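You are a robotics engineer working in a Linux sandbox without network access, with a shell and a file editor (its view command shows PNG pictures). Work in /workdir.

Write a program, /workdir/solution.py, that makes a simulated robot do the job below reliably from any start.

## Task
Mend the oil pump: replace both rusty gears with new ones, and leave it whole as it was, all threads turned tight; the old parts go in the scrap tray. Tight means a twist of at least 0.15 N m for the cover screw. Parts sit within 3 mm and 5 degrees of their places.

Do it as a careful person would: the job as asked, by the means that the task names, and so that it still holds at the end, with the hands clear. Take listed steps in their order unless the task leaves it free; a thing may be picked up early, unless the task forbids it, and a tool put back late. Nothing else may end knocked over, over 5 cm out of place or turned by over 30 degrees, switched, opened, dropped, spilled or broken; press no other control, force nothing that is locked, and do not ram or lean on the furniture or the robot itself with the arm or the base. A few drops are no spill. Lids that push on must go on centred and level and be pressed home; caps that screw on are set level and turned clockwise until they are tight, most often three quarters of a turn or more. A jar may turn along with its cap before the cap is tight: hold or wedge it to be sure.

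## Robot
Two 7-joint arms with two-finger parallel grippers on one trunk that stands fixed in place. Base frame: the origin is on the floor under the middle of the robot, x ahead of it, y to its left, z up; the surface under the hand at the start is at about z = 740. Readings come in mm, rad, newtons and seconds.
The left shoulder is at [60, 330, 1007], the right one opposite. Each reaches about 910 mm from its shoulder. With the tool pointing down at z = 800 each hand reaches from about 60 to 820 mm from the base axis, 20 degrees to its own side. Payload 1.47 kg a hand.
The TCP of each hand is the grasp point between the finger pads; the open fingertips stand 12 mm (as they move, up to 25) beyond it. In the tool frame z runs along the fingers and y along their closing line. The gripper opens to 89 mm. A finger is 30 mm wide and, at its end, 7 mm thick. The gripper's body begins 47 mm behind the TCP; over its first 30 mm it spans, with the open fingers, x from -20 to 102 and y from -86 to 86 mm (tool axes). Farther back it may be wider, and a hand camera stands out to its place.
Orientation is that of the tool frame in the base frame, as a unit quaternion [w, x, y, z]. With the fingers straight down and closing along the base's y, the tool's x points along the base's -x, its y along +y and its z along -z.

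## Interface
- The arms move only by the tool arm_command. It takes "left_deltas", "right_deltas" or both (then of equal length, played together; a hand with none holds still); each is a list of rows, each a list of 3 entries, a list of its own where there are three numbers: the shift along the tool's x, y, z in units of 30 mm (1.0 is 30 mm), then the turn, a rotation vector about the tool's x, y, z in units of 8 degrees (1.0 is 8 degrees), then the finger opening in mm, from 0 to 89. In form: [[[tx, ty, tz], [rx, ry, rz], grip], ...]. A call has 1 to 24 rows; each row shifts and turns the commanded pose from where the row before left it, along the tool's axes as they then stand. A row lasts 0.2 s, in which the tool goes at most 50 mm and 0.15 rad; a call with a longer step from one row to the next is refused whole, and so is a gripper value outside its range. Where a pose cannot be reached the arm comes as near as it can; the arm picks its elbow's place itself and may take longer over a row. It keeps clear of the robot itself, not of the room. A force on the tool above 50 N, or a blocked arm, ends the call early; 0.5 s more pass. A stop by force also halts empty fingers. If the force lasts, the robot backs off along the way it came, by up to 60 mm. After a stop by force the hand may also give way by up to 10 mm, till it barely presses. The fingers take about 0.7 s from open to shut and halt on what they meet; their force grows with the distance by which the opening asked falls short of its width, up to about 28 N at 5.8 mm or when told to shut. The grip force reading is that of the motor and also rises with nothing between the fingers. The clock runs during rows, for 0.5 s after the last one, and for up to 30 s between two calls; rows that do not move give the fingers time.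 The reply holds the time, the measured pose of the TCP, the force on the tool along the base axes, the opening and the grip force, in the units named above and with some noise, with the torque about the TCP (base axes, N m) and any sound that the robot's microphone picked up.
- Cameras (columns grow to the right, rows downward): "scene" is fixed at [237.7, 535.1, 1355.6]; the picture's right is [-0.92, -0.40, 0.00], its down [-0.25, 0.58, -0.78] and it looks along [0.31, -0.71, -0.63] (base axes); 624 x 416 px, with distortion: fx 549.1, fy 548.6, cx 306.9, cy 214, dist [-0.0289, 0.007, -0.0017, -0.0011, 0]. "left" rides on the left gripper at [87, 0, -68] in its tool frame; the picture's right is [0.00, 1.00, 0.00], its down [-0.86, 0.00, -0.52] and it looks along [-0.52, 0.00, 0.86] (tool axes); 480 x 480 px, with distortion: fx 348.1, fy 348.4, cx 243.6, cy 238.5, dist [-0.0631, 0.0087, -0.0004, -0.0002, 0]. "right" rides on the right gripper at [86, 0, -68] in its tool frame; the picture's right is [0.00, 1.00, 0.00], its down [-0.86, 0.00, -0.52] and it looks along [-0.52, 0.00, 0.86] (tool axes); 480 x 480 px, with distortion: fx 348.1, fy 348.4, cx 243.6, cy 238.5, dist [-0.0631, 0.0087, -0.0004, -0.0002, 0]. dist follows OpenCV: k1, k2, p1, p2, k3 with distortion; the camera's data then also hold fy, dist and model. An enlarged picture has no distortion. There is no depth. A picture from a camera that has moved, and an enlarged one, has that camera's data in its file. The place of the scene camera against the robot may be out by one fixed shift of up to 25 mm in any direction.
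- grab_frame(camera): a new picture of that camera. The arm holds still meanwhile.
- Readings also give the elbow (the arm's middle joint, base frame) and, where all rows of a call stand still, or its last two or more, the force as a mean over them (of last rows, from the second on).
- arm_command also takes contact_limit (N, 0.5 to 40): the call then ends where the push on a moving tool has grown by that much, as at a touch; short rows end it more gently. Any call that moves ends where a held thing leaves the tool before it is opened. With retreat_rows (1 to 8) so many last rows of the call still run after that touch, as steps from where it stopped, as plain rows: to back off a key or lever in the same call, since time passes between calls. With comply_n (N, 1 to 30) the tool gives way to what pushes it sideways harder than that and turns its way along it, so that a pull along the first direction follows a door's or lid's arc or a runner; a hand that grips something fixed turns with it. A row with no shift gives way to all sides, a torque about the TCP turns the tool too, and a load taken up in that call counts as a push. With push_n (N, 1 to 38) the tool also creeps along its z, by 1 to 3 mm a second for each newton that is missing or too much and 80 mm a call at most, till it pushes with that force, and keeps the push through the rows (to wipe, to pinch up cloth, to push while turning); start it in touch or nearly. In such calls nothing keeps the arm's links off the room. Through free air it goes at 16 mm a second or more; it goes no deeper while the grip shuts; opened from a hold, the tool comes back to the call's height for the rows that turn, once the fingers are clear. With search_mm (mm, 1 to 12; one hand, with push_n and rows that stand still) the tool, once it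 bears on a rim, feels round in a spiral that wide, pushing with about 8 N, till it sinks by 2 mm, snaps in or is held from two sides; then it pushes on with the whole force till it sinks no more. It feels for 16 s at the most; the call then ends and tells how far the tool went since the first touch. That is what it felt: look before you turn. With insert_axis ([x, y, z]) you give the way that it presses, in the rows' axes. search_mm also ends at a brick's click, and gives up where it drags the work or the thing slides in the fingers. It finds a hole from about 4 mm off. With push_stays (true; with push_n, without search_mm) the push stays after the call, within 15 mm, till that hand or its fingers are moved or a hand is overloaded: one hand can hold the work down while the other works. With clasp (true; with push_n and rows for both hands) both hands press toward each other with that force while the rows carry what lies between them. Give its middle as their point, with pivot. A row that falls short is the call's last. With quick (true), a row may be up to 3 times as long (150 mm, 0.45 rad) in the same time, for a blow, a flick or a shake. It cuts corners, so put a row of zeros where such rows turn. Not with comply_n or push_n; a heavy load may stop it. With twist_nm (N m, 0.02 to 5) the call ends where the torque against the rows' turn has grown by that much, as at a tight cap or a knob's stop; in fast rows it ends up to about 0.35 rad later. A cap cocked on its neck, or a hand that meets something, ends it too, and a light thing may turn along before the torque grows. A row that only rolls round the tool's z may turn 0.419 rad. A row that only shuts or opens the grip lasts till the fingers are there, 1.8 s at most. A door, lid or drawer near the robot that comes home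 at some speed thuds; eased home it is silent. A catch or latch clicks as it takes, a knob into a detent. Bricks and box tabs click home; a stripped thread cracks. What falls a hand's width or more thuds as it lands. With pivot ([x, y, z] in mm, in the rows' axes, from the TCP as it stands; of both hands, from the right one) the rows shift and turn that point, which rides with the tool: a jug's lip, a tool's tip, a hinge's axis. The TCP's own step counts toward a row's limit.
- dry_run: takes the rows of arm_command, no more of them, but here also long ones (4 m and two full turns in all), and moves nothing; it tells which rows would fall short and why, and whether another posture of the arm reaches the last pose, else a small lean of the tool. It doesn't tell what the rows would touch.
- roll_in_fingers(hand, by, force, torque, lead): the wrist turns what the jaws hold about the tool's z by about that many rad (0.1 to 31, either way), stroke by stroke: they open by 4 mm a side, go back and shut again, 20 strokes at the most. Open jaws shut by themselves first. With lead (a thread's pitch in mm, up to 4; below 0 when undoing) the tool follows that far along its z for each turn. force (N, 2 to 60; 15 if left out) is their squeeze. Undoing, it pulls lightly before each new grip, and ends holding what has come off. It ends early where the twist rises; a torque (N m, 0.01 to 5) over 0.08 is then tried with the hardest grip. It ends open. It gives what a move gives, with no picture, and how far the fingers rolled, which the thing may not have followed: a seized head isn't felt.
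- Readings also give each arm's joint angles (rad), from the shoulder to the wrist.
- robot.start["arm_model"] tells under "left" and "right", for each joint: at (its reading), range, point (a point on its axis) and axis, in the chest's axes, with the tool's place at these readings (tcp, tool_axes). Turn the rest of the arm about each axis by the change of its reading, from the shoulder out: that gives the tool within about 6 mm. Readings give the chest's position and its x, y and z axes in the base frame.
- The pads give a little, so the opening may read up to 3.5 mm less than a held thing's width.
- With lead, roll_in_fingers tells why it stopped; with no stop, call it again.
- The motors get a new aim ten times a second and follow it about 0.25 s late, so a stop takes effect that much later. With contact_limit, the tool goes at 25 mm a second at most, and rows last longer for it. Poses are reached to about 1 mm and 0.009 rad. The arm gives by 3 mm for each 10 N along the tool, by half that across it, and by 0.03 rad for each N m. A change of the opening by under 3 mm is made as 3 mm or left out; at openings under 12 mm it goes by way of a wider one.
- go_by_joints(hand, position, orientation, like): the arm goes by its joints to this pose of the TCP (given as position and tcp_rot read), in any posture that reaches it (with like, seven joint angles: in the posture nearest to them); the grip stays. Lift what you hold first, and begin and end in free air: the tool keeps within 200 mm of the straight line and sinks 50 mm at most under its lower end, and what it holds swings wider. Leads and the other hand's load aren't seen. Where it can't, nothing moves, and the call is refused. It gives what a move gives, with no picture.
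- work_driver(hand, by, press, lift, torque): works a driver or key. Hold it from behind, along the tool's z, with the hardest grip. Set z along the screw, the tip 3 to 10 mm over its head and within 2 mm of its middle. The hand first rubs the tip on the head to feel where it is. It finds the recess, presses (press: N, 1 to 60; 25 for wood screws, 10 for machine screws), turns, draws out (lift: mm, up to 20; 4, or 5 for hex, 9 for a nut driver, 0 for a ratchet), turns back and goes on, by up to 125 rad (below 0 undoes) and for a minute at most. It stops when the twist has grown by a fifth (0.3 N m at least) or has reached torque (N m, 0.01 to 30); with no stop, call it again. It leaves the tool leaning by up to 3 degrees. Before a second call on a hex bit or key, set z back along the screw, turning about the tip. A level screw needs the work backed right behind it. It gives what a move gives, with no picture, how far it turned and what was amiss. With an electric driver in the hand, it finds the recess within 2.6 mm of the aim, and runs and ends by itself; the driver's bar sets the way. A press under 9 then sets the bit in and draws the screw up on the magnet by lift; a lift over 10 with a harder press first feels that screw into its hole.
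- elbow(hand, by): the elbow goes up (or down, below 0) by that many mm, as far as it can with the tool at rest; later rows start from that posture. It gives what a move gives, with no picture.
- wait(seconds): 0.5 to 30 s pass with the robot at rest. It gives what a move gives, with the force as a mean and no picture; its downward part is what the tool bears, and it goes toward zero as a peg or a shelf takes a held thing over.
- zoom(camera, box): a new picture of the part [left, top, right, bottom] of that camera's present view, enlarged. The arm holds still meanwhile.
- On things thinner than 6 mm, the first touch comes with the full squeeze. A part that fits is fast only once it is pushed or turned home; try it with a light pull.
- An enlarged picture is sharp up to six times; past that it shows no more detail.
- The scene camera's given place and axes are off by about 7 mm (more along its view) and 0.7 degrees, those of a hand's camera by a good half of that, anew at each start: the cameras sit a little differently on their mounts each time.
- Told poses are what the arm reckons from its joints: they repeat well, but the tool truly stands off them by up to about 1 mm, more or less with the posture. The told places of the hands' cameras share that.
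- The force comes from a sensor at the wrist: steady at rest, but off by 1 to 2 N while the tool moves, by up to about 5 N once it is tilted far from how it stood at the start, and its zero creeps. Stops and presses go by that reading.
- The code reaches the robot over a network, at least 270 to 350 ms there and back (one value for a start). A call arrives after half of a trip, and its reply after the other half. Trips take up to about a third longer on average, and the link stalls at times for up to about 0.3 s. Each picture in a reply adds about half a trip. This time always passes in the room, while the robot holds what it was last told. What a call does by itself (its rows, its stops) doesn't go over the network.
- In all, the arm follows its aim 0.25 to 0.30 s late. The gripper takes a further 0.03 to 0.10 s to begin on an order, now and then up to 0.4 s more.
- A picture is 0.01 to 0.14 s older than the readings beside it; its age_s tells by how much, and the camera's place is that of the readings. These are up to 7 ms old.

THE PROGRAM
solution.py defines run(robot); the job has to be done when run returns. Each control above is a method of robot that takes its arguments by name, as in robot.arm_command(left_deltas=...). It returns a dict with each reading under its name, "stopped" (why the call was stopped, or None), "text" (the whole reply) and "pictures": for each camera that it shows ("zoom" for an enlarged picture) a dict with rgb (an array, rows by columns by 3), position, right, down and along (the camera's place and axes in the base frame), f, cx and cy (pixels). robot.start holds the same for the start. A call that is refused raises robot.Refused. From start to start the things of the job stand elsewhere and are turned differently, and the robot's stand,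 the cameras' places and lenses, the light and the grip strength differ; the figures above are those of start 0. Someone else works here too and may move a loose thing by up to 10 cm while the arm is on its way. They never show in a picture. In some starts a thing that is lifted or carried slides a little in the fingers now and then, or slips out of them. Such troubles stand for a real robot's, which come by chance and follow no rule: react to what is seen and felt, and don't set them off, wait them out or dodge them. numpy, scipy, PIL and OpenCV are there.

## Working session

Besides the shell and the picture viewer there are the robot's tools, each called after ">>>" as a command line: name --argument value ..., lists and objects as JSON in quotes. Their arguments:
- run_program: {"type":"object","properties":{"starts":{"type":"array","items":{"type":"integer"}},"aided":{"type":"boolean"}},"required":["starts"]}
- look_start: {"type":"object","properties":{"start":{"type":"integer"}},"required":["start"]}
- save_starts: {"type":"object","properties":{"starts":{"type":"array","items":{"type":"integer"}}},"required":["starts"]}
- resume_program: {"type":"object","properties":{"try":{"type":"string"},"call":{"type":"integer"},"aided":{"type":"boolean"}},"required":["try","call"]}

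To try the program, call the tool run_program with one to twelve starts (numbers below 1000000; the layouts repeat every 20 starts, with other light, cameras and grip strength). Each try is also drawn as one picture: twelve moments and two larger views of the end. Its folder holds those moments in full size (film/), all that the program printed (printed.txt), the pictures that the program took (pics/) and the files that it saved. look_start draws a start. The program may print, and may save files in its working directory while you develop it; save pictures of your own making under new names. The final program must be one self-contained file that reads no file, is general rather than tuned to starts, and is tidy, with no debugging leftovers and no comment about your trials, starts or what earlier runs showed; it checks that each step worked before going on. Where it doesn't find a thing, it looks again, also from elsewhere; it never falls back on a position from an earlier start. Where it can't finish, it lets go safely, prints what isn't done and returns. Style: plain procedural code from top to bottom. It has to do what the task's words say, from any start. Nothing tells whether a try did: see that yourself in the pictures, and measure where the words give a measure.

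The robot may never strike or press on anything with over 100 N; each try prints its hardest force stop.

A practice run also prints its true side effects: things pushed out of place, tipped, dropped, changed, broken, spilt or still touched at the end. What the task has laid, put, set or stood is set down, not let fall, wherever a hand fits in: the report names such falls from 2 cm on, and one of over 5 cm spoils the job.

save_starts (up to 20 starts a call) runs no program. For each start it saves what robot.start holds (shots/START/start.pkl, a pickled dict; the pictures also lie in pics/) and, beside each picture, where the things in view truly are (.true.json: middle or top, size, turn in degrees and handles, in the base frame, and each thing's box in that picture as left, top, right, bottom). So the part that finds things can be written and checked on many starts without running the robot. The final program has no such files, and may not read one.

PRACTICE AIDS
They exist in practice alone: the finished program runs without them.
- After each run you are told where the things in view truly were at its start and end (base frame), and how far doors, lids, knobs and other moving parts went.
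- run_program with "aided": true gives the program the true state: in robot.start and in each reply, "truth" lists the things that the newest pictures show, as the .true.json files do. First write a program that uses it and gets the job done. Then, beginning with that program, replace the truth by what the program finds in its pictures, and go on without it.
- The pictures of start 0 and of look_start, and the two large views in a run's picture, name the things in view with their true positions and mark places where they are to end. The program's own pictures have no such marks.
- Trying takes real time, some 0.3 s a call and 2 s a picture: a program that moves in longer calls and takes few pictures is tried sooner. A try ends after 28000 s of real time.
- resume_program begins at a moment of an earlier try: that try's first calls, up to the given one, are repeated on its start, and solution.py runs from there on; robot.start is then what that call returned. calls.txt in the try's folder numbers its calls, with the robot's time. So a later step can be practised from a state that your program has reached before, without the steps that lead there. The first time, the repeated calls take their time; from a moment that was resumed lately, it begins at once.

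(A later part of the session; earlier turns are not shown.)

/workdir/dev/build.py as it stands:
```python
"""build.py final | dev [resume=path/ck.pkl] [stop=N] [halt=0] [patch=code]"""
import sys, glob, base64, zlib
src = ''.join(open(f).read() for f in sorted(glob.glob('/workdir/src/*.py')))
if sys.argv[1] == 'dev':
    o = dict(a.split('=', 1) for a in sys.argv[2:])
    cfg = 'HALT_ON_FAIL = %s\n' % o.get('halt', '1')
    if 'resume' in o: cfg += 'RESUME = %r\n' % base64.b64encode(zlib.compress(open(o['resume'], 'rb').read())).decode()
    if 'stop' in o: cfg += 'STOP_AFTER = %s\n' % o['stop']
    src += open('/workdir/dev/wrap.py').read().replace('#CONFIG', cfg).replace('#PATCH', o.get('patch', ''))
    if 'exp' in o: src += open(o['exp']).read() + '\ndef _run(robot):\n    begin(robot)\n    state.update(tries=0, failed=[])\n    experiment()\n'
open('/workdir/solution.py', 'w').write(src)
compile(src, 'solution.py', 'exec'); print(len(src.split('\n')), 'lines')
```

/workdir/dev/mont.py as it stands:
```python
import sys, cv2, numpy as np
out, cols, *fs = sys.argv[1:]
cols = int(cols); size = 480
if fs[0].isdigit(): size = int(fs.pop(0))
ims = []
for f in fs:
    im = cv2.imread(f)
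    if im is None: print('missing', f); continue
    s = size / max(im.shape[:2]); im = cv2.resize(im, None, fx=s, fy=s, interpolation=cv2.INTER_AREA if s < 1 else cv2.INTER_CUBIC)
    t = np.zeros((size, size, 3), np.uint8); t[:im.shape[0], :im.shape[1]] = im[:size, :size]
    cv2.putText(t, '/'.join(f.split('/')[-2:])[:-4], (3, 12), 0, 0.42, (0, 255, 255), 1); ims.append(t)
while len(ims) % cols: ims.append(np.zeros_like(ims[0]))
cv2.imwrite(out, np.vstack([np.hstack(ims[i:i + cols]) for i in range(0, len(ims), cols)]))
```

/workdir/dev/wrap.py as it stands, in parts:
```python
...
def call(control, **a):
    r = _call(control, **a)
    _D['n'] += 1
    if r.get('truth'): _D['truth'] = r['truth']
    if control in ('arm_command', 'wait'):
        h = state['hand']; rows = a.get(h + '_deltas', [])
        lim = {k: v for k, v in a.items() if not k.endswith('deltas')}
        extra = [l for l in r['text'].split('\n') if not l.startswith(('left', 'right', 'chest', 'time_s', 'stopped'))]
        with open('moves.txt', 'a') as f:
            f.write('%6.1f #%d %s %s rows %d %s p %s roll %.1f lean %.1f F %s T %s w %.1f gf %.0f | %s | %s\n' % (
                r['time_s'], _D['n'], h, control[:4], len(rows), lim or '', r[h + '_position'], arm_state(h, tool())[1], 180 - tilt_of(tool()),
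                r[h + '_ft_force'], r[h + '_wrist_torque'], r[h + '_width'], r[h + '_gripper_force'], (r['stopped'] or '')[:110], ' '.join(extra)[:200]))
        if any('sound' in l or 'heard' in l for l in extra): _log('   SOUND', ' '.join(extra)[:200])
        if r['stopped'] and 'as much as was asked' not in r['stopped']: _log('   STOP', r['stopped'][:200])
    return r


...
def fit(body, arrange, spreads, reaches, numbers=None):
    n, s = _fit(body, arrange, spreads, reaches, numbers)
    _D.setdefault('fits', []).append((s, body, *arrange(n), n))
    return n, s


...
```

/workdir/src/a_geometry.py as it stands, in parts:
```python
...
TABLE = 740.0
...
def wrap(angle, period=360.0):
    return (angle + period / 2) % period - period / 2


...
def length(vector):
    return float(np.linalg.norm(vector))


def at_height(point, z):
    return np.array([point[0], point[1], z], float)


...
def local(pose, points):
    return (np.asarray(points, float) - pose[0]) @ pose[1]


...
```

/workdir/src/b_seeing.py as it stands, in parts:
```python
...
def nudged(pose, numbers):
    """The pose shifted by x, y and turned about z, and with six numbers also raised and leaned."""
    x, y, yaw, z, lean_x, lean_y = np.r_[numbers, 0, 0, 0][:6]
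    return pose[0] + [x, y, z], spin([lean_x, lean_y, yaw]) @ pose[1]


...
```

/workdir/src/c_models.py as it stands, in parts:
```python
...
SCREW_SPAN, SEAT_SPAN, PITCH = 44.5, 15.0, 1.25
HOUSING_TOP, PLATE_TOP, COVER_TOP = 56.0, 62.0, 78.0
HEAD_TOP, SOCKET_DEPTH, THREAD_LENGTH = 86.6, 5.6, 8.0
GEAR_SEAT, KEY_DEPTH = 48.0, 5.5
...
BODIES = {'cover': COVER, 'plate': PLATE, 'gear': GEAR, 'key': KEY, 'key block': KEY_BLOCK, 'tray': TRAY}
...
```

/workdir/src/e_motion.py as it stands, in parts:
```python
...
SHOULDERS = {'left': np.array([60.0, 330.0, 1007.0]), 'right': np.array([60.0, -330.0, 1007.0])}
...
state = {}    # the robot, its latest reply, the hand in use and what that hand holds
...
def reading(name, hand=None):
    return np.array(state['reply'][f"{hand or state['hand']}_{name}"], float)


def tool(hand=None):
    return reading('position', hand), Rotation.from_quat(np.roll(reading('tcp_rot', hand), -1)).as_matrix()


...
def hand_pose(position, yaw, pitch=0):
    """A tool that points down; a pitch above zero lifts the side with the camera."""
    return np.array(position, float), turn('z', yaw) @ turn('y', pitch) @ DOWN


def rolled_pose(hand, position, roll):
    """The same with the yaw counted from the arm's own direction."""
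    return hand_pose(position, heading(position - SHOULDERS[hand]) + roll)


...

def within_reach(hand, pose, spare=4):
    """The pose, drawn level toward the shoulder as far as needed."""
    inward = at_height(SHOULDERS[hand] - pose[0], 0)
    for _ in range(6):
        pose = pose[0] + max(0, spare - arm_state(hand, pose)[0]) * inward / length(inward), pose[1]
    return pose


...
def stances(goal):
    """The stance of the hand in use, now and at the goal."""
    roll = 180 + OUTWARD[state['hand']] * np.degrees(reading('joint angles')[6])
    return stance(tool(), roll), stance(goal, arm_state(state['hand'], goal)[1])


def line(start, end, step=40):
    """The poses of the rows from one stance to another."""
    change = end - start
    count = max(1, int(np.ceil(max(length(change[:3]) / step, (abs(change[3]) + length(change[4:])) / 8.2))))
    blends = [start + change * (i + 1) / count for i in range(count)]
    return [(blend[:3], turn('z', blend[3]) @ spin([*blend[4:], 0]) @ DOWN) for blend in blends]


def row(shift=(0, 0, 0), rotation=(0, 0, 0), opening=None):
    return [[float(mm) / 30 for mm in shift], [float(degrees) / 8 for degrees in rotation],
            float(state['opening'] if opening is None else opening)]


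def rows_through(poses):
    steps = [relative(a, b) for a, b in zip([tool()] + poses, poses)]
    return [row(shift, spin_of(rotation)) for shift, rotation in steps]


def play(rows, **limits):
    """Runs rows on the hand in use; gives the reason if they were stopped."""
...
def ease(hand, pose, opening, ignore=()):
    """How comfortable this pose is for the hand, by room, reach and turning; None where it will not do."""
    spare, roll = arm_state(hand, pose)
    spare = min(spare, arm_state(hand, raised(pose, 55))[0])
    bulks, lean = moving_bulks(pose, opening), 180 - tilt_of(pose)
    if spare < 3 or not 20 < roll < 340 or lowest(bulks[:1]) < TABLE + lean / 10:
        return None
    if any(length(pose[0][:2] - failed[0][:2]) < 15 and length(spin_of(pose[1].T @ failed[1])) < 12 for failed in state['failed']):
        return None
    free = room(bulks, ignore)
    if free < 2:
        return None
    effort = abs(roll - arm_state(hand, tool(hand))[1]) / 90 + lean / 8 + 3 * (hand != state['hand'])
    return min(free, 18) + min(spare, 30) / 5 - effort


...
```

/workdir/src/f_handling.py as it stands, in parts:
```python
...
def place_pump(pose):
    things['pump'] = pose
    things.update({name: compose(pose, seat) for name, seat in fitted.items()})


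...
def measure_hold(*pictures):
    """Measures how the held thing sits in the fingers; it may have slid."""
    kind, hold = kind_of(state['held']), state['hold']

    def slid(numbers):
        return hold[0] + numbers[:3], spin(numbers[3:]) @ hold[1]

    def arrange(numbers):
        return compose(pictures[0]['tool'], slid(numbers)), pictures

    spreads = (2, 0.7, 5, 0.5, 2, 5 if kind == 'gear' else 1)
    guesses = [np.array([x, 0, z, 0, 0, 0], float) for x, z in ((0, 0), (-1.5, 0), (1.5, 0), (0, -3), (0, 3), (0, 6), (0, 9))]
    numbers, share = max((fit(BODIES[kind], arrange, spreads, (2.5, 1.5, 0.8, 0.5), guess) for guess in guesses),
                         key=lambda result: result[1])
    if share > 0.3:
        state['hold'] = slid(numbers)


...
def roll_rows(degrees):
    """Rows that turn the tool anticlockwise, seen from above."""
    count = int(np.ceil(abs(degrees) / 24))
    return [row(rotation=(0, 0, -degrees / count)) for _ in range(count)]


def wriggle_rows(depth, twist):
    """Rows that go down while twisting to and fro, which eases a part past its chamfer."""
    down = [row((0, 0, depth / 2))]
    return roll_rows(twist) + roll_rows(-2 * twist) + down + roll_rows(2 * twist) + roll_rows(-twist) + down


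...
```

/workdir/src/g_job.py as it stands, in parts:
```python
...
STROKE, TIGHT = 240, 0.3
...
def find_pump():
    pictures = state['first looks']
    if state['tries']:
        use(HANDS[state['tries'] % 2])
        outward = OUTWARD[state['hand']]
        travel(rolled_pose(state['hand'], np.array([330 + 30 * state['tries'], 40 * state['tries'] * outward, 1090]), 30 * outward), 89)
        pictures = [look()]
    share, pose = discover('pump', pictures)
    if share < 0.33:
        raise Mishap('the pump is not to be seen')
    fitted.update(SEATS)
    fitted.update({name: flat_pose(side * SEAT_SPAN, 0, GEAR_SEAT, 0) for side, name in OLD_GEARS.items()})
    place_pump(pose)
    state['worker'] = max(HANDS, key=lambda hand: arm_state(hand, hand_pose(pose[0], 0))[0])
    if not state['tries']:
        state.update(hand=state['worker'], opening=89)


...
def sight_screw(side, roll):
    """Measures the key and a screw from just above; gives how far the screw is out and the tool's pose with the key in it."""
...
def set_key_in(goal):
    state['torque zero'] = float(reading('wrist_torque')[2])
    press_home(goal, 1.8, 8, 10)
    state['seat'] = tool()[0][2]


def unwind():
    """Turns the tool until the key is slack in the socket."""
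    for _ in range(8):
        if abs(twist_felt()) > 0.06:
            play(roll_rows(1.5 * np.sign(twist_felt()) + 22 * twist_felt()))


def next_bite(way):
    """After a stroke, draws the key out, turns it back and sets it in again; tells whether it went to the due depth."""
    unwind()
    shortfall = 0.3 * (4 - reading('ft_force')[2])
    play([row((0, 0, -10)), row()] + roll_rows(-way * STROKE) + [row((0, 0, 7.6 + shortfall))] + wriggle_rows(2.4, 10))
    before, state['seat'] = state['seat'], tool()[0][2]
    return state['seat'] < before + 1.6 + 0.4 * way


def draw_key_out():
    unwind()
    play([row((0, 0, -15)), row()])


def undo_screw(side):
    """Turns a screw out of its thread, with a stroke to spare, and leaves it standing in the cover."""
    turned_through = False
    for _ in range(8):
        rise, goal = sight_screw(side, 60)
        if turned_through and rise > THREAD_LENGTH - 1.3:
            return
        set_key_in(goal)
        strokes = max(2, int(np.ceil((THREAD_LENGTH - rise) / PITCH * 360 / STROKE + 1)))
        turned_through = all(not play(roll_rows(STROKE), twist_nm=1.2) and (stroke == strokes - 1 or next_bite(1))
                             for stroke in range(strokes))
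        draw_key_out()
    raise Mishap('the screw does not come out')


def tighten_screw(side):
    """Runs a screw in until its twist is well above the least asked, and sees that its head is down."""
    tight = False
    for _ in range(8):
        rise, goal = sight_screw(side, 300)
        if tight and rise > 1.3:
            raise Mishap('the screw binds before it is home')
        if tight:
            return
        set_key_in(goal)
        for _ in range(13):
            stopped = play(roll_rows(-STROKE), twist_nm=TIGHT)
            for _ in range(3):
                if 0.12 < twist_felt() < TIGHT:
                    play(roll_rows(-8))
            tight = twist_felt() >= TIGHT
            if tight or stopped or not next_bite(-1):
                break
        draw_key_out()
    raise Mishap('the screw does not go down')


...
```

>>> resume_program --try "020_start7" --call 96 --aided true

```text
start 7: the program ran to its end; ended at 210 s after 7 calls; force stops 0; side effects: op key is still touched; picture: runs/022_start7/film.png
truly, at the start (base frame, mm): new gear middle [634.0, -312.0, 757.0], turned 85.0 degrees; new gear middle [683.0, -144.0, 764.0], turned -164.0 degrees; wear plate middle [600.0, -20.0, 799.0], turned -90.0 degrees; pump cover middle [600.0, -20.0, 817.0], turned -90.0 degrees; cover screw middle [600.0, 24.0, 806.0], turned -90.0 degrees; cover screw middle [600.0, -64.0, 806.0], turned -90.0 degrees; scrap tray top [500.0, 162.0, 744.0], turned -55.0 degrees; hex key middle [437.0, -229.0, 788.0], turned -86.0 degrees; key block middle [437.0, -229.0, 760.0], turned -86.0 degrees; gear block middle [576.0, -225.0, 755.0], turned -115.0 degrees; scrap tray middle [500.0, 162.0, 755.0], turned -55.0 degrees
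truly, at the end (base frame, mm): new gear middle [423.0, -75.0, 764.0], turned 156.0 degrees; new gear middle [683.0, -144.0, 764.0], turned -164.0 degrees; wear plate middle [600.0, -20.0, 799.0], turned -90.0 degrees; pump cover middle [600.0, -20.0, 817.0], turned -90.0 degrees; cover screw middle [600.0, 24.0, 806.0], turned -90.0 degrees; cover screw middle [600.0, -64.0, 806.0], turned -90.0 degrees; scrap tray top [500.0, 162.0, 744.0], turned -55.0 degrees; hex key middle [280.0, -399.0, 1052.0], turned -78.0 degrees; rod flange nut middle [490.0, 410.0, 746.0], turned -73.0 degrees; key block middle [437.0, -229.0, 760.0], turned -86.0 degrees; rod flange nut middle [490.0, 470.0, 746.0], turned -90.0 degrees; copper bearing shell middle [578.0, 390.0, 760.0], turned 180.0 degrees
start 201.7 [542.4 -62.9 936. ] [0.43, 1.16, 0.6, 0.37, 2.59, -1.66, -1.0] [ 307.9 -184.9 1085.1] None 15.6
up 204.7 [ 379.8 -250.4 1089.9] [-1.12, 0.08, 1.44, 1.67, 3.06, -1.46, -2.0] [ 119.9 -334.1 1299. ] None 15.6
refused it found no way there; nothing moved
up 207.2 [ 280.  -399.6 1080. ] [-2.1, 0.63, 2.37, 2.08, 2.72, -1.54, -1.4] [  18.8 -471.1 1266. ] None 15.6
refused it found no way there; nothing moved
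[('hex key', [280.0, -399.0, 1052.0], -78.0, 0), ('key block', [437.0, -229.0, 760.0], -86.0, 0)]
[('hex key', [280.0, -399.0, 1052.0], -78.0, 0), ('key block', [437.0, -229.0, 760.0], -86.0, 0)]
 209.0 #100 END real 36
```

```bash
cd /workdir && cat > dev/x5.py <<'E'

def experiment():
    h = state['hand']
    def show(tag):
        print(tag, state['reply']['time_s'], np.round(tool()[0], 1), np.round(reading('joint angles'), 2).tolist(), reading('elbow'), state['reply']['stopped'], reading('width'))
    show('start')
    goal = rolled_pose(h, np.array([380, -330, 1090], float), 180)
    a, b = stances(goal); b[3] = a[3] + wrap(b[3] - a[3]); 
    play(rows_through(line(a, b))); show('up')
    level = hand_pose([520, -330, 1250], 180, 80)
    print(level[1])
    for pose, like in ((level, None), (level, [0, -0.5, 0, 2, 0, 0.2, 0]), (goal, [0, -0.5, 0, 2, 0, 1.5, 0])):
        q = np.roll(Rotation.from_matrix(pose[1]).as_quat(), 1)
        try:
            r = call('go_by_joints', hand=h, position=pose[0].tolist(), orientation=q.tolist(), **({'like': like} if like else {}))
            show('joints')
        except state['robot'].Refused as e:
            print('refused', e)
E
python3 dev/build.py dev resume=runs/020_start7/ck_09.pkl exp=dev/x5.py
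```

```text
1601 lines
```

>>> resume_program --try "020_start7" --call 96

```text
start 7: the program ran to its end; ended at 209 s after 5 calls; force stops 0; side effects: op key is still touched; picture: runs/023_start7/film.png
truly, at the start (base frame, mm): new gear middle [634.0, -312.0, 757.0], turned 85.0 degrees; new gear middle [683.0, -144.0, 764.0], turned -164.0 degrees; wear plate middle [600.0, -20.0, 799.0], turned -90.0 degrees; pump cover middle [600.0, -20.0, 817.0], turned -90.0 degrees; cover screw middle [600.0, 24.0, 806.0], turned -90.0 degrees; cover screw middle [600.0, -64.0, 806.0], turned -90.0 degrees; scrap tray top [500.0, 162.0, 744.0], turned -55.0 degrees; hex key middle [437.0, -229.0, 788.0], turned -86.0 degrees; key block middle [437.0, -229.0, 760.0], turned -86.0 degrees; gear block middle [576.0, -225.0, 755.0], turned -115.0 degrees; scrap tray middle [500.0, 162.0, 755.0], turned -55.0 degrees
truly, at the end (base frame, mm): new gear middle [423.0, -75.0, 764.0], turned 156.0 degrees; new gear middle [683.0, -144.0, 764.0], turned -164.0 degrees; wear plate middle [600.0, -20.0, 799.0], turned -90.0 degrees; pump cover middle [600.0, -20.0, 817.0], turned -90.0 degrees; cover screw middle [600.0, 24.0, 806.0], turned -90.0 degrees; cover screw middle [600.0, -64.0, 806.0], turned -90.0 degrees; scrap tray top [500.0, 162.0, 744.0], turned -55.0 degrees; hex key middle [547.0, -330.0, 1245.0], turned 0.0 degrees; rod flange nut middle [490.0, 410.0, 746.0], turned -73.0 degrees; rod flange nut middle [490.0, 470.0, 746.0], turned -90.0 degrees; copper bearing shell middle [578.0, 390.0, 760.0], turned 180.0 degrees
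start 201.7 [542.4 -62.9 936. ] [0.43, 1.16, 0.6, 0.37, 2.59, -1.66, -1.0] [ 307.9 -184.9 1085.1] None 15.6
up 205.2 [ 379.4 -329.  1090.2] [-1.65, 0.15, 1.81, 1.72, 2.99, -1.46, -2.96] [ 107.9 -366.1 1299. ] None 15.6
[[ 0.2 -0.   1. ]
 [-0.  -1.  -0. ]
 [ 1.   0.  -0.2]]
joints 208.0 [ 519.8 -330.5 1249.4] [-2.66, 0.61, 3.04, 2.38, 1.48, -0.41, -1.46] [ -48.2 -393.1 1277. ] None 15.6
refused it found no way there; nothing moved
refused it found no way there; nothing moved
 208.0 #98 END real 39
```

```bash
cd /workdir && cat > dev/x5.py <<'E'

def experiment():
    h = state['hand']
    def show(tag):
        print(tag, state['reply']['time_s'], np.round(tool()[0], 1), np.round(reading('joint angles'), 2).tolist(), reading('elbow'), state['reply']['stopped'], reading('width'))
    show('start')
    goal = rolled_pose(h, np.array([480, -330, 1090], float), 120)
    a, b = stances(goal); b[3] = a[3] + wrap(b[3] - a[3]); 
    play(rows_through(line(a, b))); show('up')
    level = hand_pose([600, -330, 1250], 180, 75)
    for pose, like in ((goal, [0, 1.5, 1]), (level, None), (level, [0, 0.2, 0]), (goal, [0, 1.5, 1])):
        q = np.roll(Rotation.from_matrix(pose[1]).as_quat(), 1)
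        try:
            r = call('go_by_joints', hand=h, position=pose[0].tolist(), orientation=q.tolist(), **({'like': reading('joint angles')[:4].tolist() + like} if like else {}))
            show('joints')
        except state['robot'].Refused as e:
            print('refused', e)
E
python3 dev/build.py dev resume=runs/020_start7/ck_09.pkl exp=dev/x5.py
```

```text
1600 lines
```

>>> resume_program --try "020_start7" --call 96

```text
start 7: the program ran to its end; ended at 209 s after 6 calls; force stops 0; side effects: op key is still touched; picture: runs/024_start7/film.png
truly, at the start (base frame, mm): new gear middle [634.0, -312.0, 757.0], turned 85.0 degrees; new gear middle [683.0, -144.0, 764.0], turned -164.0 degrees; wear plate middle [600.0, -20.0, 799.0], turned -90.0 degrees; pump cover middle [600.0, -20.0, 817.0], turned -90.0 degrees; cover screw middle [600.0, 24.0, 806.0], turned -90.0 degrees; cover screw middle [600.0, -64.0, 806.0], turned -90.0 degrees; scrap tray top [500.0, 162.0, 744.0], turned -55.0 degrees; hex key middle [437.0, -229.0, 788.0], turned -86.0 degrees; key block middle [437.0, -229.0, 760.0], turned -86.0 degrees; gear block middle [576.0, -225.0, 755.0], turned -115.0 degrees; scrap tray middle [500.0, 162.0, 755.0], turned -55.0 degrees
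truly, at the end (base frame, mm): new gear middle [423.0, -75.0, 764.0], turned 156.0 degrees; new gear middle [683.0, -144.0, 764.0], turned -164.0 degrees; wear plate middle [600.0, -20.0, 799.0], turned -90.0 degrees; pump cover middle [600.0, -20.0, 817.0], turned -90.0 degrees; cover screw middle [600.0, 24.0, 806.0], turned -90.0 degrees; cover screw middle [600.0, -64.0, 806.0], turned -90.0 degrees; scrap tray top [500.0, 162.0, 744.0], turned -55.0 degrees; hex key middle [627.0, -330.0, 1243.0], turned 1.0 degrees; rod flange nut middle [490.0, 410.0, 746.0], turned -73.0 degrees; rod flange nut middle [490.0, 470.0, 746.0], turned -90.0 degrees; copper bearing shell middle [578.0, 390.0, 760.0], turned 180.0 degrees
start 201.7 [542.4 -62.9 936. ] [0.43, 1.16, 0.6, 0.37, 2.59, -1.66, -1.0] [ 307.9 -184.9 1085.1] None 15.6
up 204.5 [ 479.2 -329.5 1090.7] [-0.51, 0.44, 0.82, 1.24, 2.82, -1.59, -1.84] [ 216.9 -373.1 1256. ] None 15.6
refused it found no way there; nothing moved
joints 207.6 [ 599.6 -329.7 1250.2] [0.44, -0.28, -0.2, 1.92, 2.17, -0.32, -2.18] [  35.8 -353.1 1303. ] None 15.6
refused it found no way there; nothing moved
refused it found no way there; nothing moved
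 207.6 #98 END real 32
```

```bash
cd /workdir && python3 dev/mont.py v/a.png 3 480 runs/020_start1/f038_KEY_75.jpg runs/020_start1/f040_KEY_44.jpg runs/020_start10/f040_KEY_45.jpg; grep -A1 "pic \[40, 41\]\|pic \[38, 39\]" runs/020_start1/printed.txt | cut -c1-200; grep "#178 \|#179 \|#180 " runs/020_start1/moves.txt | cut -c1-150
```

```text
 354.8 #170    measure_hold  KEY pic [38, 39] share 0.75 [601.4, 124.4, 846.9] yaw -141.2 tilt 1.3 n [-1.15, -0.7, 8.17, 0.55, -1.05, -0.01]  0.4s
 354.8 #170         truth [('cover screw', [600.0, 125.0, 814.0], 122.0, 0), ('hex key', [600.0, 124.0, 892.0], -141.0, 1)]
--
 372.2 #182    measure_hold  KEY pic [40, 41] share 0.44 [599.9, 124.3, 856.4] yaw -140.7 tilt 1.2 n [-0.29, 0.25, -0.9, -0.29, 0.31, -0.67]  0.3s
 372.2 #182         truth [('cover screw', [600.0, 125.0, 814.0], 118.0, 0), ('hex key', [609.0, 131.0, 901.0], -141.0, 2)]
 368.8 #178 left arm_ rows 2  p [597.0, 122.6, 920.2] roll 49.7 lean 0.2 F [0.2, 0.3, 0.1] T [-0.05, 0.03, 0.0] w 15.6 gf 28 |  | 
 370.8 #179 left arm_ rows 6  p [598.7, 122.8, 936.2] roll 60.2 lean 0.1 F [0.0, 0.0, 0.2] T [0.0, 0.02, 0.0] w 15.6 gf 27 |  | 
 372.2 #180 left wait rows 0 {'seconds': 0.5} p [599.1, 123.0, 936.0] roll 60.2 lean 0.1 F [0.1, -0.1, 0.0] T [0.01, 0.03, 0.0] w 15.6 gf 28 |  | 
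```

View /workdir/v/a.png

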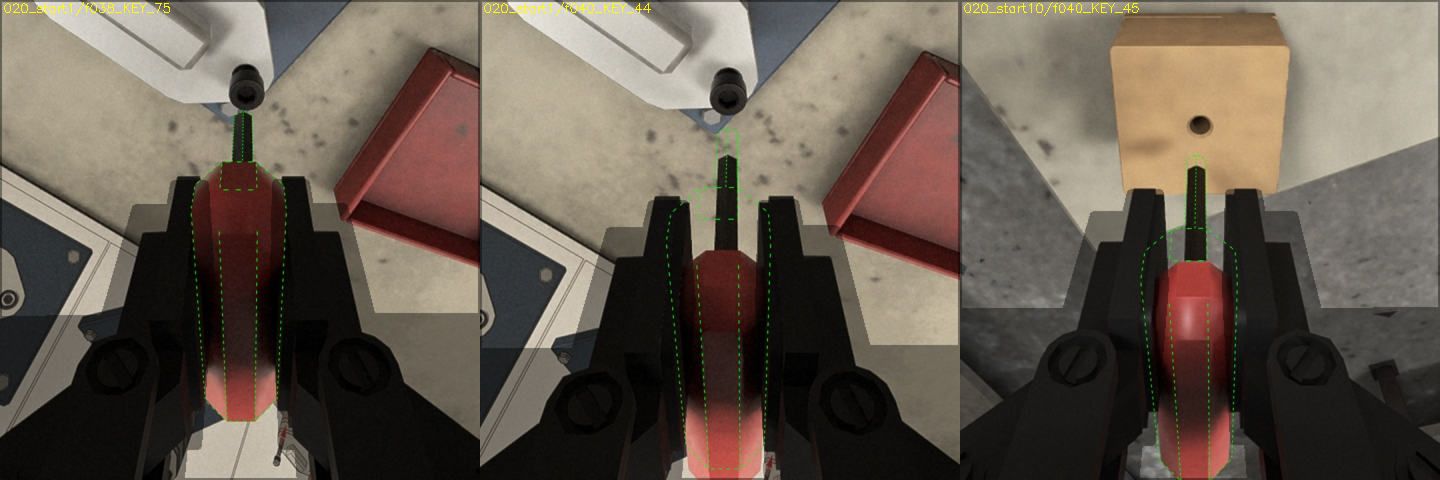

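```bash
cd /workdir && cat dev/stub.py && python3 - <<'E'
import re
def sub(f, a, b):
    s = open(f).read(); assert s.count(a) == 1, (f, a, s.count(a)); open(f, 'w').write(s.replace(a, b))
sub('src/g_job.py', "    place_pump(pose)\n    state['worker']", "    place_pump((at_height(pose[0], TABLE), pose[1]))\n    state['worker']")
sub('src/b_seeing.py', "np.r_[numbers, 0, 0, 0][:6]", "np.r_[numbers, 0, 0, 0, 0][:6]")
sub('src/c_models.py', "86.6, 5.6, 8.0", "86.6, 5.6, 7.45")
sub('src/e_motion.py', '''def within_reach(hand, pose, spare=4):''', '''def wrist_bend(hand, pose):
    """About how far the tool is bent from the forearm; at zero the wrist flips over and loses much of its reach."""
    x, y, z = local(pose, SHOULDERS[hand]) + [0, 0, 247]
    span = np.hypot(np.hypot(x, y) - 76, z)
    inner = np.arccos(np.clip((351 ** 2 + span ** 2 - 298 ** 2) / (2 * 351 * span), -1, 1))
    return 77 + np.degrees(np.arcsin(z / span) - inner)


def within_reach(hand, pose, spare=4):''')
sub('src/e_motion.py', "    if spare < 3 or not 20 < roll < 340 or lowest", "    if spare < 3 or not 20 < roll < 340 or wrist_bend(hand, pose) < 10 or lowest")
sub('src/f_handling.py', '''    guesses = [np.array([x, 0, z, 0, 0, 0], float) for x, z in ((0, 0), (-1.5, 0), (1.5, 0), (0, -3), (0, 3), (0, 6), (0, 9))]
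    numbers, share = max((fit(BODIES[kind], arrange, spreads, (2.5, 1.5, 0.8, 0.5), guess) for guess in guesses),
                         key=lambda result: result[1])
    if share > 0.3:
        state['hold'] = slid(numbers)
''', '''    near = [(0, 0), (-1.5, 0), (1.5, 0), (0, -3), (0, 3), (0, 6), (0, 9)]
    far = [(x, z) for x in range(-12, 13, 4) for z in (-4, 0, 4, 8, 12)]
    results = []
    for shifts in (near, far):
        results += [fit(BODIES[kind], arrange, spreads, (2.5, 1.5, 0.8, 0.5), np.array([x, 0, z, 0, 0, 0.0])) for x, z in shifts]
        numbers, share = max(results, key=lambda result: result[1] - length(result[0][:3]) / 200)
        if share > 0.6:
            break
    if share > 0.3:
        state['hold'] = slid(numbers)
''')
sub('src/g_job.py', '''def next_bite(way):
    """After a stroke, draws the key out, turns it back and sets it in again; tells whether it went to the due depth."""
    unwind()
    shortfall = 0.3 * (4 - reading('ft_force')[2])
    play([row((0, 0, -10)), row()] + roll_rows(-way * STROKE) + [row((0, 0, 7.6 + shortfall))] + wriggle_rows(2.4, 10))
    before, state['seat'] = state['seat'], tool()[0][2]
    return state['seat'] < before + 1.6 + 0.4 * way
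''', '''def next_bite(stroke):
    """After a stroke, draws the key out, turns it back and sets it in again; tells whether it went to the due depth."""
    unwind()
    shortfall = 0.3 * (4 - reading('ft_force')[2])
    play([row((0, 0, -10)), row()] + roll_rows(-stroke) + [row((0, 0, 7.6 + shortfall))] + wriggle_rows(2.4, 10))
    before, state['seat'] = state['seat'], tool()[0][2]
    return state['seat'] < before + 1.6 + 0.4 * np.sign(stroke)
''')
sub('src/g_job.py', '''    """Turns a screw out of its thread, with a stroke to spare, and leaves it standing in the cover."""
    turned_through = False
    for _ in range(8):
        rise, goal = sight_screw(side, 60)
        if turned_through and rise > THREAD_LENGTH - 1.3:
            return
        set_key_in(goal)
        strokes = max(2, int(np.ceil((THREAD_LENGTH - rise) / PITCH * 360 / STROKE + 1)))
        turned_through = all(not play(roll_rows(STROKE), twist_nm=1.2) and (stroke == strokes - 1 or next_bite(1))
                             for stroke in range(strokes))
        draw_key_out()
''', '''    """Turns a screw out and leaves it standing in the cover.

    The thread ends in the middle of the last stroke, since one more bite could make it catch again."""
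    turned_through = False
    for _ in range(8):
        rise, goal = sight_screw(side, 60)
        if turned_through and rise > THREAD_LENGTH - 0.6:
            return
        set_key_in(goal)
        degrees = 60 * max(2, round((THREAD_LENGTH - rise) / PITCH * 6 + 2))
        strokes = [degrees % STROKE or STROKE] + [STROKE] * ((degrees - 60) // STROKE)
        turned_through = all(not play(roll_rows(stroke), twist_nm=0.5) and (count == len(strokes) or next_bite(stroke))
                             for count, stroke in enumerate(strokes, 1))
        draw_key_out()
''')
sub('src/g_job.py', "not next_bite(-1):", "not next_bite(-STROKE):")
sub('dev/wrap.py', "w %.1f gf %.0f | %s | %s\\n' % (", "w %.1f gf %.0f j56 %s bend %.0f | %s | %s\\n' % (")
sub('dev/wrap.py', "r[h + '_gripper_force'], (r['stopped']", "r[h + '_gripper_force'], np.degrees(r[h + '_joint angles'][4:6]).round().tolist(), wrist_bend(h, tool()), (r['stopped']")
sub('dev/wrap.py', "if not l.startswith(('left', 'right', 'chest', 'time_s', 'stopped'))]", "if not l.startswith(('left_', 'right_', 'chest', 'time_s', 'stopped')) and 'joints allow' not in l]")
E
time python3 dev/stub.py 0 1 0 1 2 3 4 5 6 7 8 9 2>&1 | tail -40
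```

```text
# kinematic stub: tests planning and flow on the 20 layouts without pictures
import sys, glob, time, pickle, types
sys.path.insert(0, '/workdir/dev'); from lay import lay
exec(''.join(open(f).read() for f in sorted(glob.glob('/workdir/src/*.py'))))
np.set_printoptions(suppress=True, precision=1)
class Refused(Exception): pass
class Stub:
    Refused = Refused
    def __init__(s, n):
        s.start = pickle.load(open(f'/workdir/shots/{n}/start.pkl', 'rb')); s.t = 0; s.calls = 0; s.minroom = []
        s.pose = {h: (np.array(s.start[h + '_position']), Rotation.from_quat(np.roll(s.start[h + '_tcp_rot'], -1)).as_matrix()) for h in HANDS}
        s.j7 = {h: s.start[h + '_joint angles'][6] for h in HANDS}; s.w = {h: 89 for h in HANDS}; s.obj = 0
    def reply(s, stopped=None):
        r = dict(time_s=s.t, stopped=stopped, text=''); s.calls += 1; s.t += 0.85
        for h in HANDS:
            r[h + '_position'] = s.pose[h][0].tolist(); r[h + '_tcp_rot'] = np.roll(Rotation.from_matrix(s.pose[h][1]).as_quat(), 1).tolist()
            r[h + '_width'] = s.w[h]; r[h + '_joint angles'] = [0] * 6 + [s.j7[h]]; r[h + '_wrist_torque'] = [0, 0, 0]; r[h + '_ft_force'] = [0, 0, 0]
        return r
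    def wait(s, seconds): return s.reply()
    def arm_command(s, left_deltas=None, right_deltas=None, **k):
        h = 'left' if left_deltas else 'right'; rows = left_deltas or right_deltas
        assert 1 <= len(rows) <= 24
        for t, w, g in rows:
            t, w = np.array(t) * 30, np.array(w) * 8
            assert length(t) <= 50, t
            assert length(w) <= (24 if length(t) + length(w[:2]) == 0 else 8.59), w
            r0 = arm_state(h, s.pose[h])[1]
            s.pose[h] = compose(s.pose[h], (t, spin(w))); s.t += max(0.2, length(t) / 25 if 'contact_limit' in k else 0)
            spare, r1 = arm_state(h, s.pose[h]); s.j7[h] += OUTWARD[h] * np.radians(wrap(r1 - r0))
            if spare < 0: print('   !! reach', spare, s.pose[h][0])
            if abs(s.j7[h]) > 3.4: print('   !! j7', s.j7[h], r1)
            s.w[h] = max(g, s.obj) if g == 0 else g
        return s.reply()
def look(points=None): state['robot'].t += 1.2
measure_pump = measure_hold = measure_loose = lambda *a: None
def inspect_gear(name, point):
    [0 for _ in go_over(point, 132)]
    p = things[name]; t = min(GEAR_RESTS, key=lambda r: abs(r - tilt_of(p)))
    things[name] = resting_gear(at_height(p[0], TABLE), t, heading(p[1][:, 2])); return True
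_take = take
def take(name, choice):
    if choice:
        state['robot'].obj = choice[3]
        if V: print('   take', name, choice[0], 'tilt %.0f' % tilt_of(things[name]), 'open', choice[2], 'lean %.0f' % (180 - tilt_of(choice[1])), 'room %.1f' % room(moving_bulks(choice[1], choice[2]), (name, 'pump') if name in fitted else (name,)), 'spare %.0f' % arm_state(choice[0], choice[1])[0])
    _take(name, choice)
def rest_on(goal):
    move(goal)
    if V: print('   put', state['held'], np.round((goal[0] - things['pump'][0])[:2]), 'lean %.0f' % (180 - tilt_of(goal)), 'room %.1f' % room(moving_bulks(goal, state['release'])), 'tilt %.0f' % tilt_of(compose(goal, state['hold'])))
    let_go()
def press_home(goal, *a): move(goal)
def settle(body, pose, *a): return 1, pose
def seated_gear(p, side): return 1, flat_pose(0, 0, 0, 0)
def undo_screw(side):
    fetch('key', [state['worker']])
    top = pump_point(side * SCREW_SPAN, 94); rotation = rolled_pose(state['hand'], top, 60)[1]
    travel((top + 18 * UP - rotation @ state['hold'][0], rotation))
    if V: print('   screw spare %.1f' % arm_state(state['hand'], tool())[0])
tighten_screw = undo_screw
def calibrate(worker): use(state['worker'] if worker else next(hand for hand in HANDS if hand != state['worker']))
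def discover(name, pics): return 1, W[name]
def find_things(): things.update({k: v for k, v in W.items() if 'new' not in k})
def find_new_gear(name): things[name] = W[name]; inspect_gear(name, W[name][0])
V = int(sys.argv[1]); rng = np.random.default_rng(int(sys.argv[2]))
for n in map(int, sys.argv[3:] or range(20)):
    L = lay(n); W = {}; g = 0
    for t in L:
        nm = {'pump cover': 'pump', 'hex key': 'key', 'key block': 'key block', 'gear block': 'gear block', 'scrap tray': 'tray'}.get(t['name'])
        if nm: W[nm] = flat_pose(*t['centre'][:2], TABLE + KEY_DEPTH * (nm == 'key'), t['yaw'])
        if t['name'] == 'new gear': g += 1; W['new gear %d' % g] = resting_gear(np.array([*t['centre'][:2], TABLE]), min(GEAR_RESTS, key=lambda r: abs(r - t['tilt'])), rng.uniform(0, 360))
    W.setdefault('tray', flat_pose(W['pump'][0][0] - 50, W['pump'][0][1] + 190, TABLE, -80))
    W['leaflet'] = flat_pose(W['pump'][0][0] + 178, W['pump'][0][1] - 125, TABLE, 0)
    t0 = time.time(); r = Stub(n); print('layout', n, end=' ' if not V else '\n'); run(r); print('     sim %.0f calls %d cpu %.0f' % (r.t, r.calls, time.time() - t0))
layout 0 The pump is mended.
     sim 343 calls 141 cpu 16
layout 1 The pump is mended.
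     sim 237 calls 97 cpu 9
layout 2 Setback: no hand has room to take the new gear 2.
Setback: no hand has room to take the new gear 2.
Setback: no hand has room to take the new gear 2.
Setback: no hand has room to take the new gear 2.
Setback: no hand has room to take the new gear 2.
Setback: no hand has room to take the new gear 2.
Setback: no hand has room to take the new gear 2.
Not done: stand new gear 2 upright; take the key; undo the first screw; undo the second screw; put the key back; take the cover off; take the wear plate off; look at the old gears; put the first old gear in the tray; put the second old gear in the tray; fit the first new gear; fit the second new gear; fit the wear plate; fit the cover; take the key again; tighten the first screw; tighten the second screw; put the key away.
     sim 20 calls 7 cpu 5
layout 3 The pump is mended.
     sim 233 calls 97 cpu 9
layout 4 The pump is mended.
     sim 276 calls 109 cpu 10
layout 5 The pump is mended.
     sim 358 calls 139 cpu 14
layout 6 The pump is mended.
     sim 363 calls 146 cpu 14
layout 7 The pump is mended.
     sim 264 calls 108 cpu 10
layout 8 The pump is mended.
     sim 233 calls 92 cpu 8
layout 9 The pump is mended.
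     sim 240 calls 97 cpu 9
real	1m45.386s
user	1m43.790s
sys	0m0.184s
```

```bash
cd /workdir && python3 dev/build.py dev
```

```text
1593 lines
```

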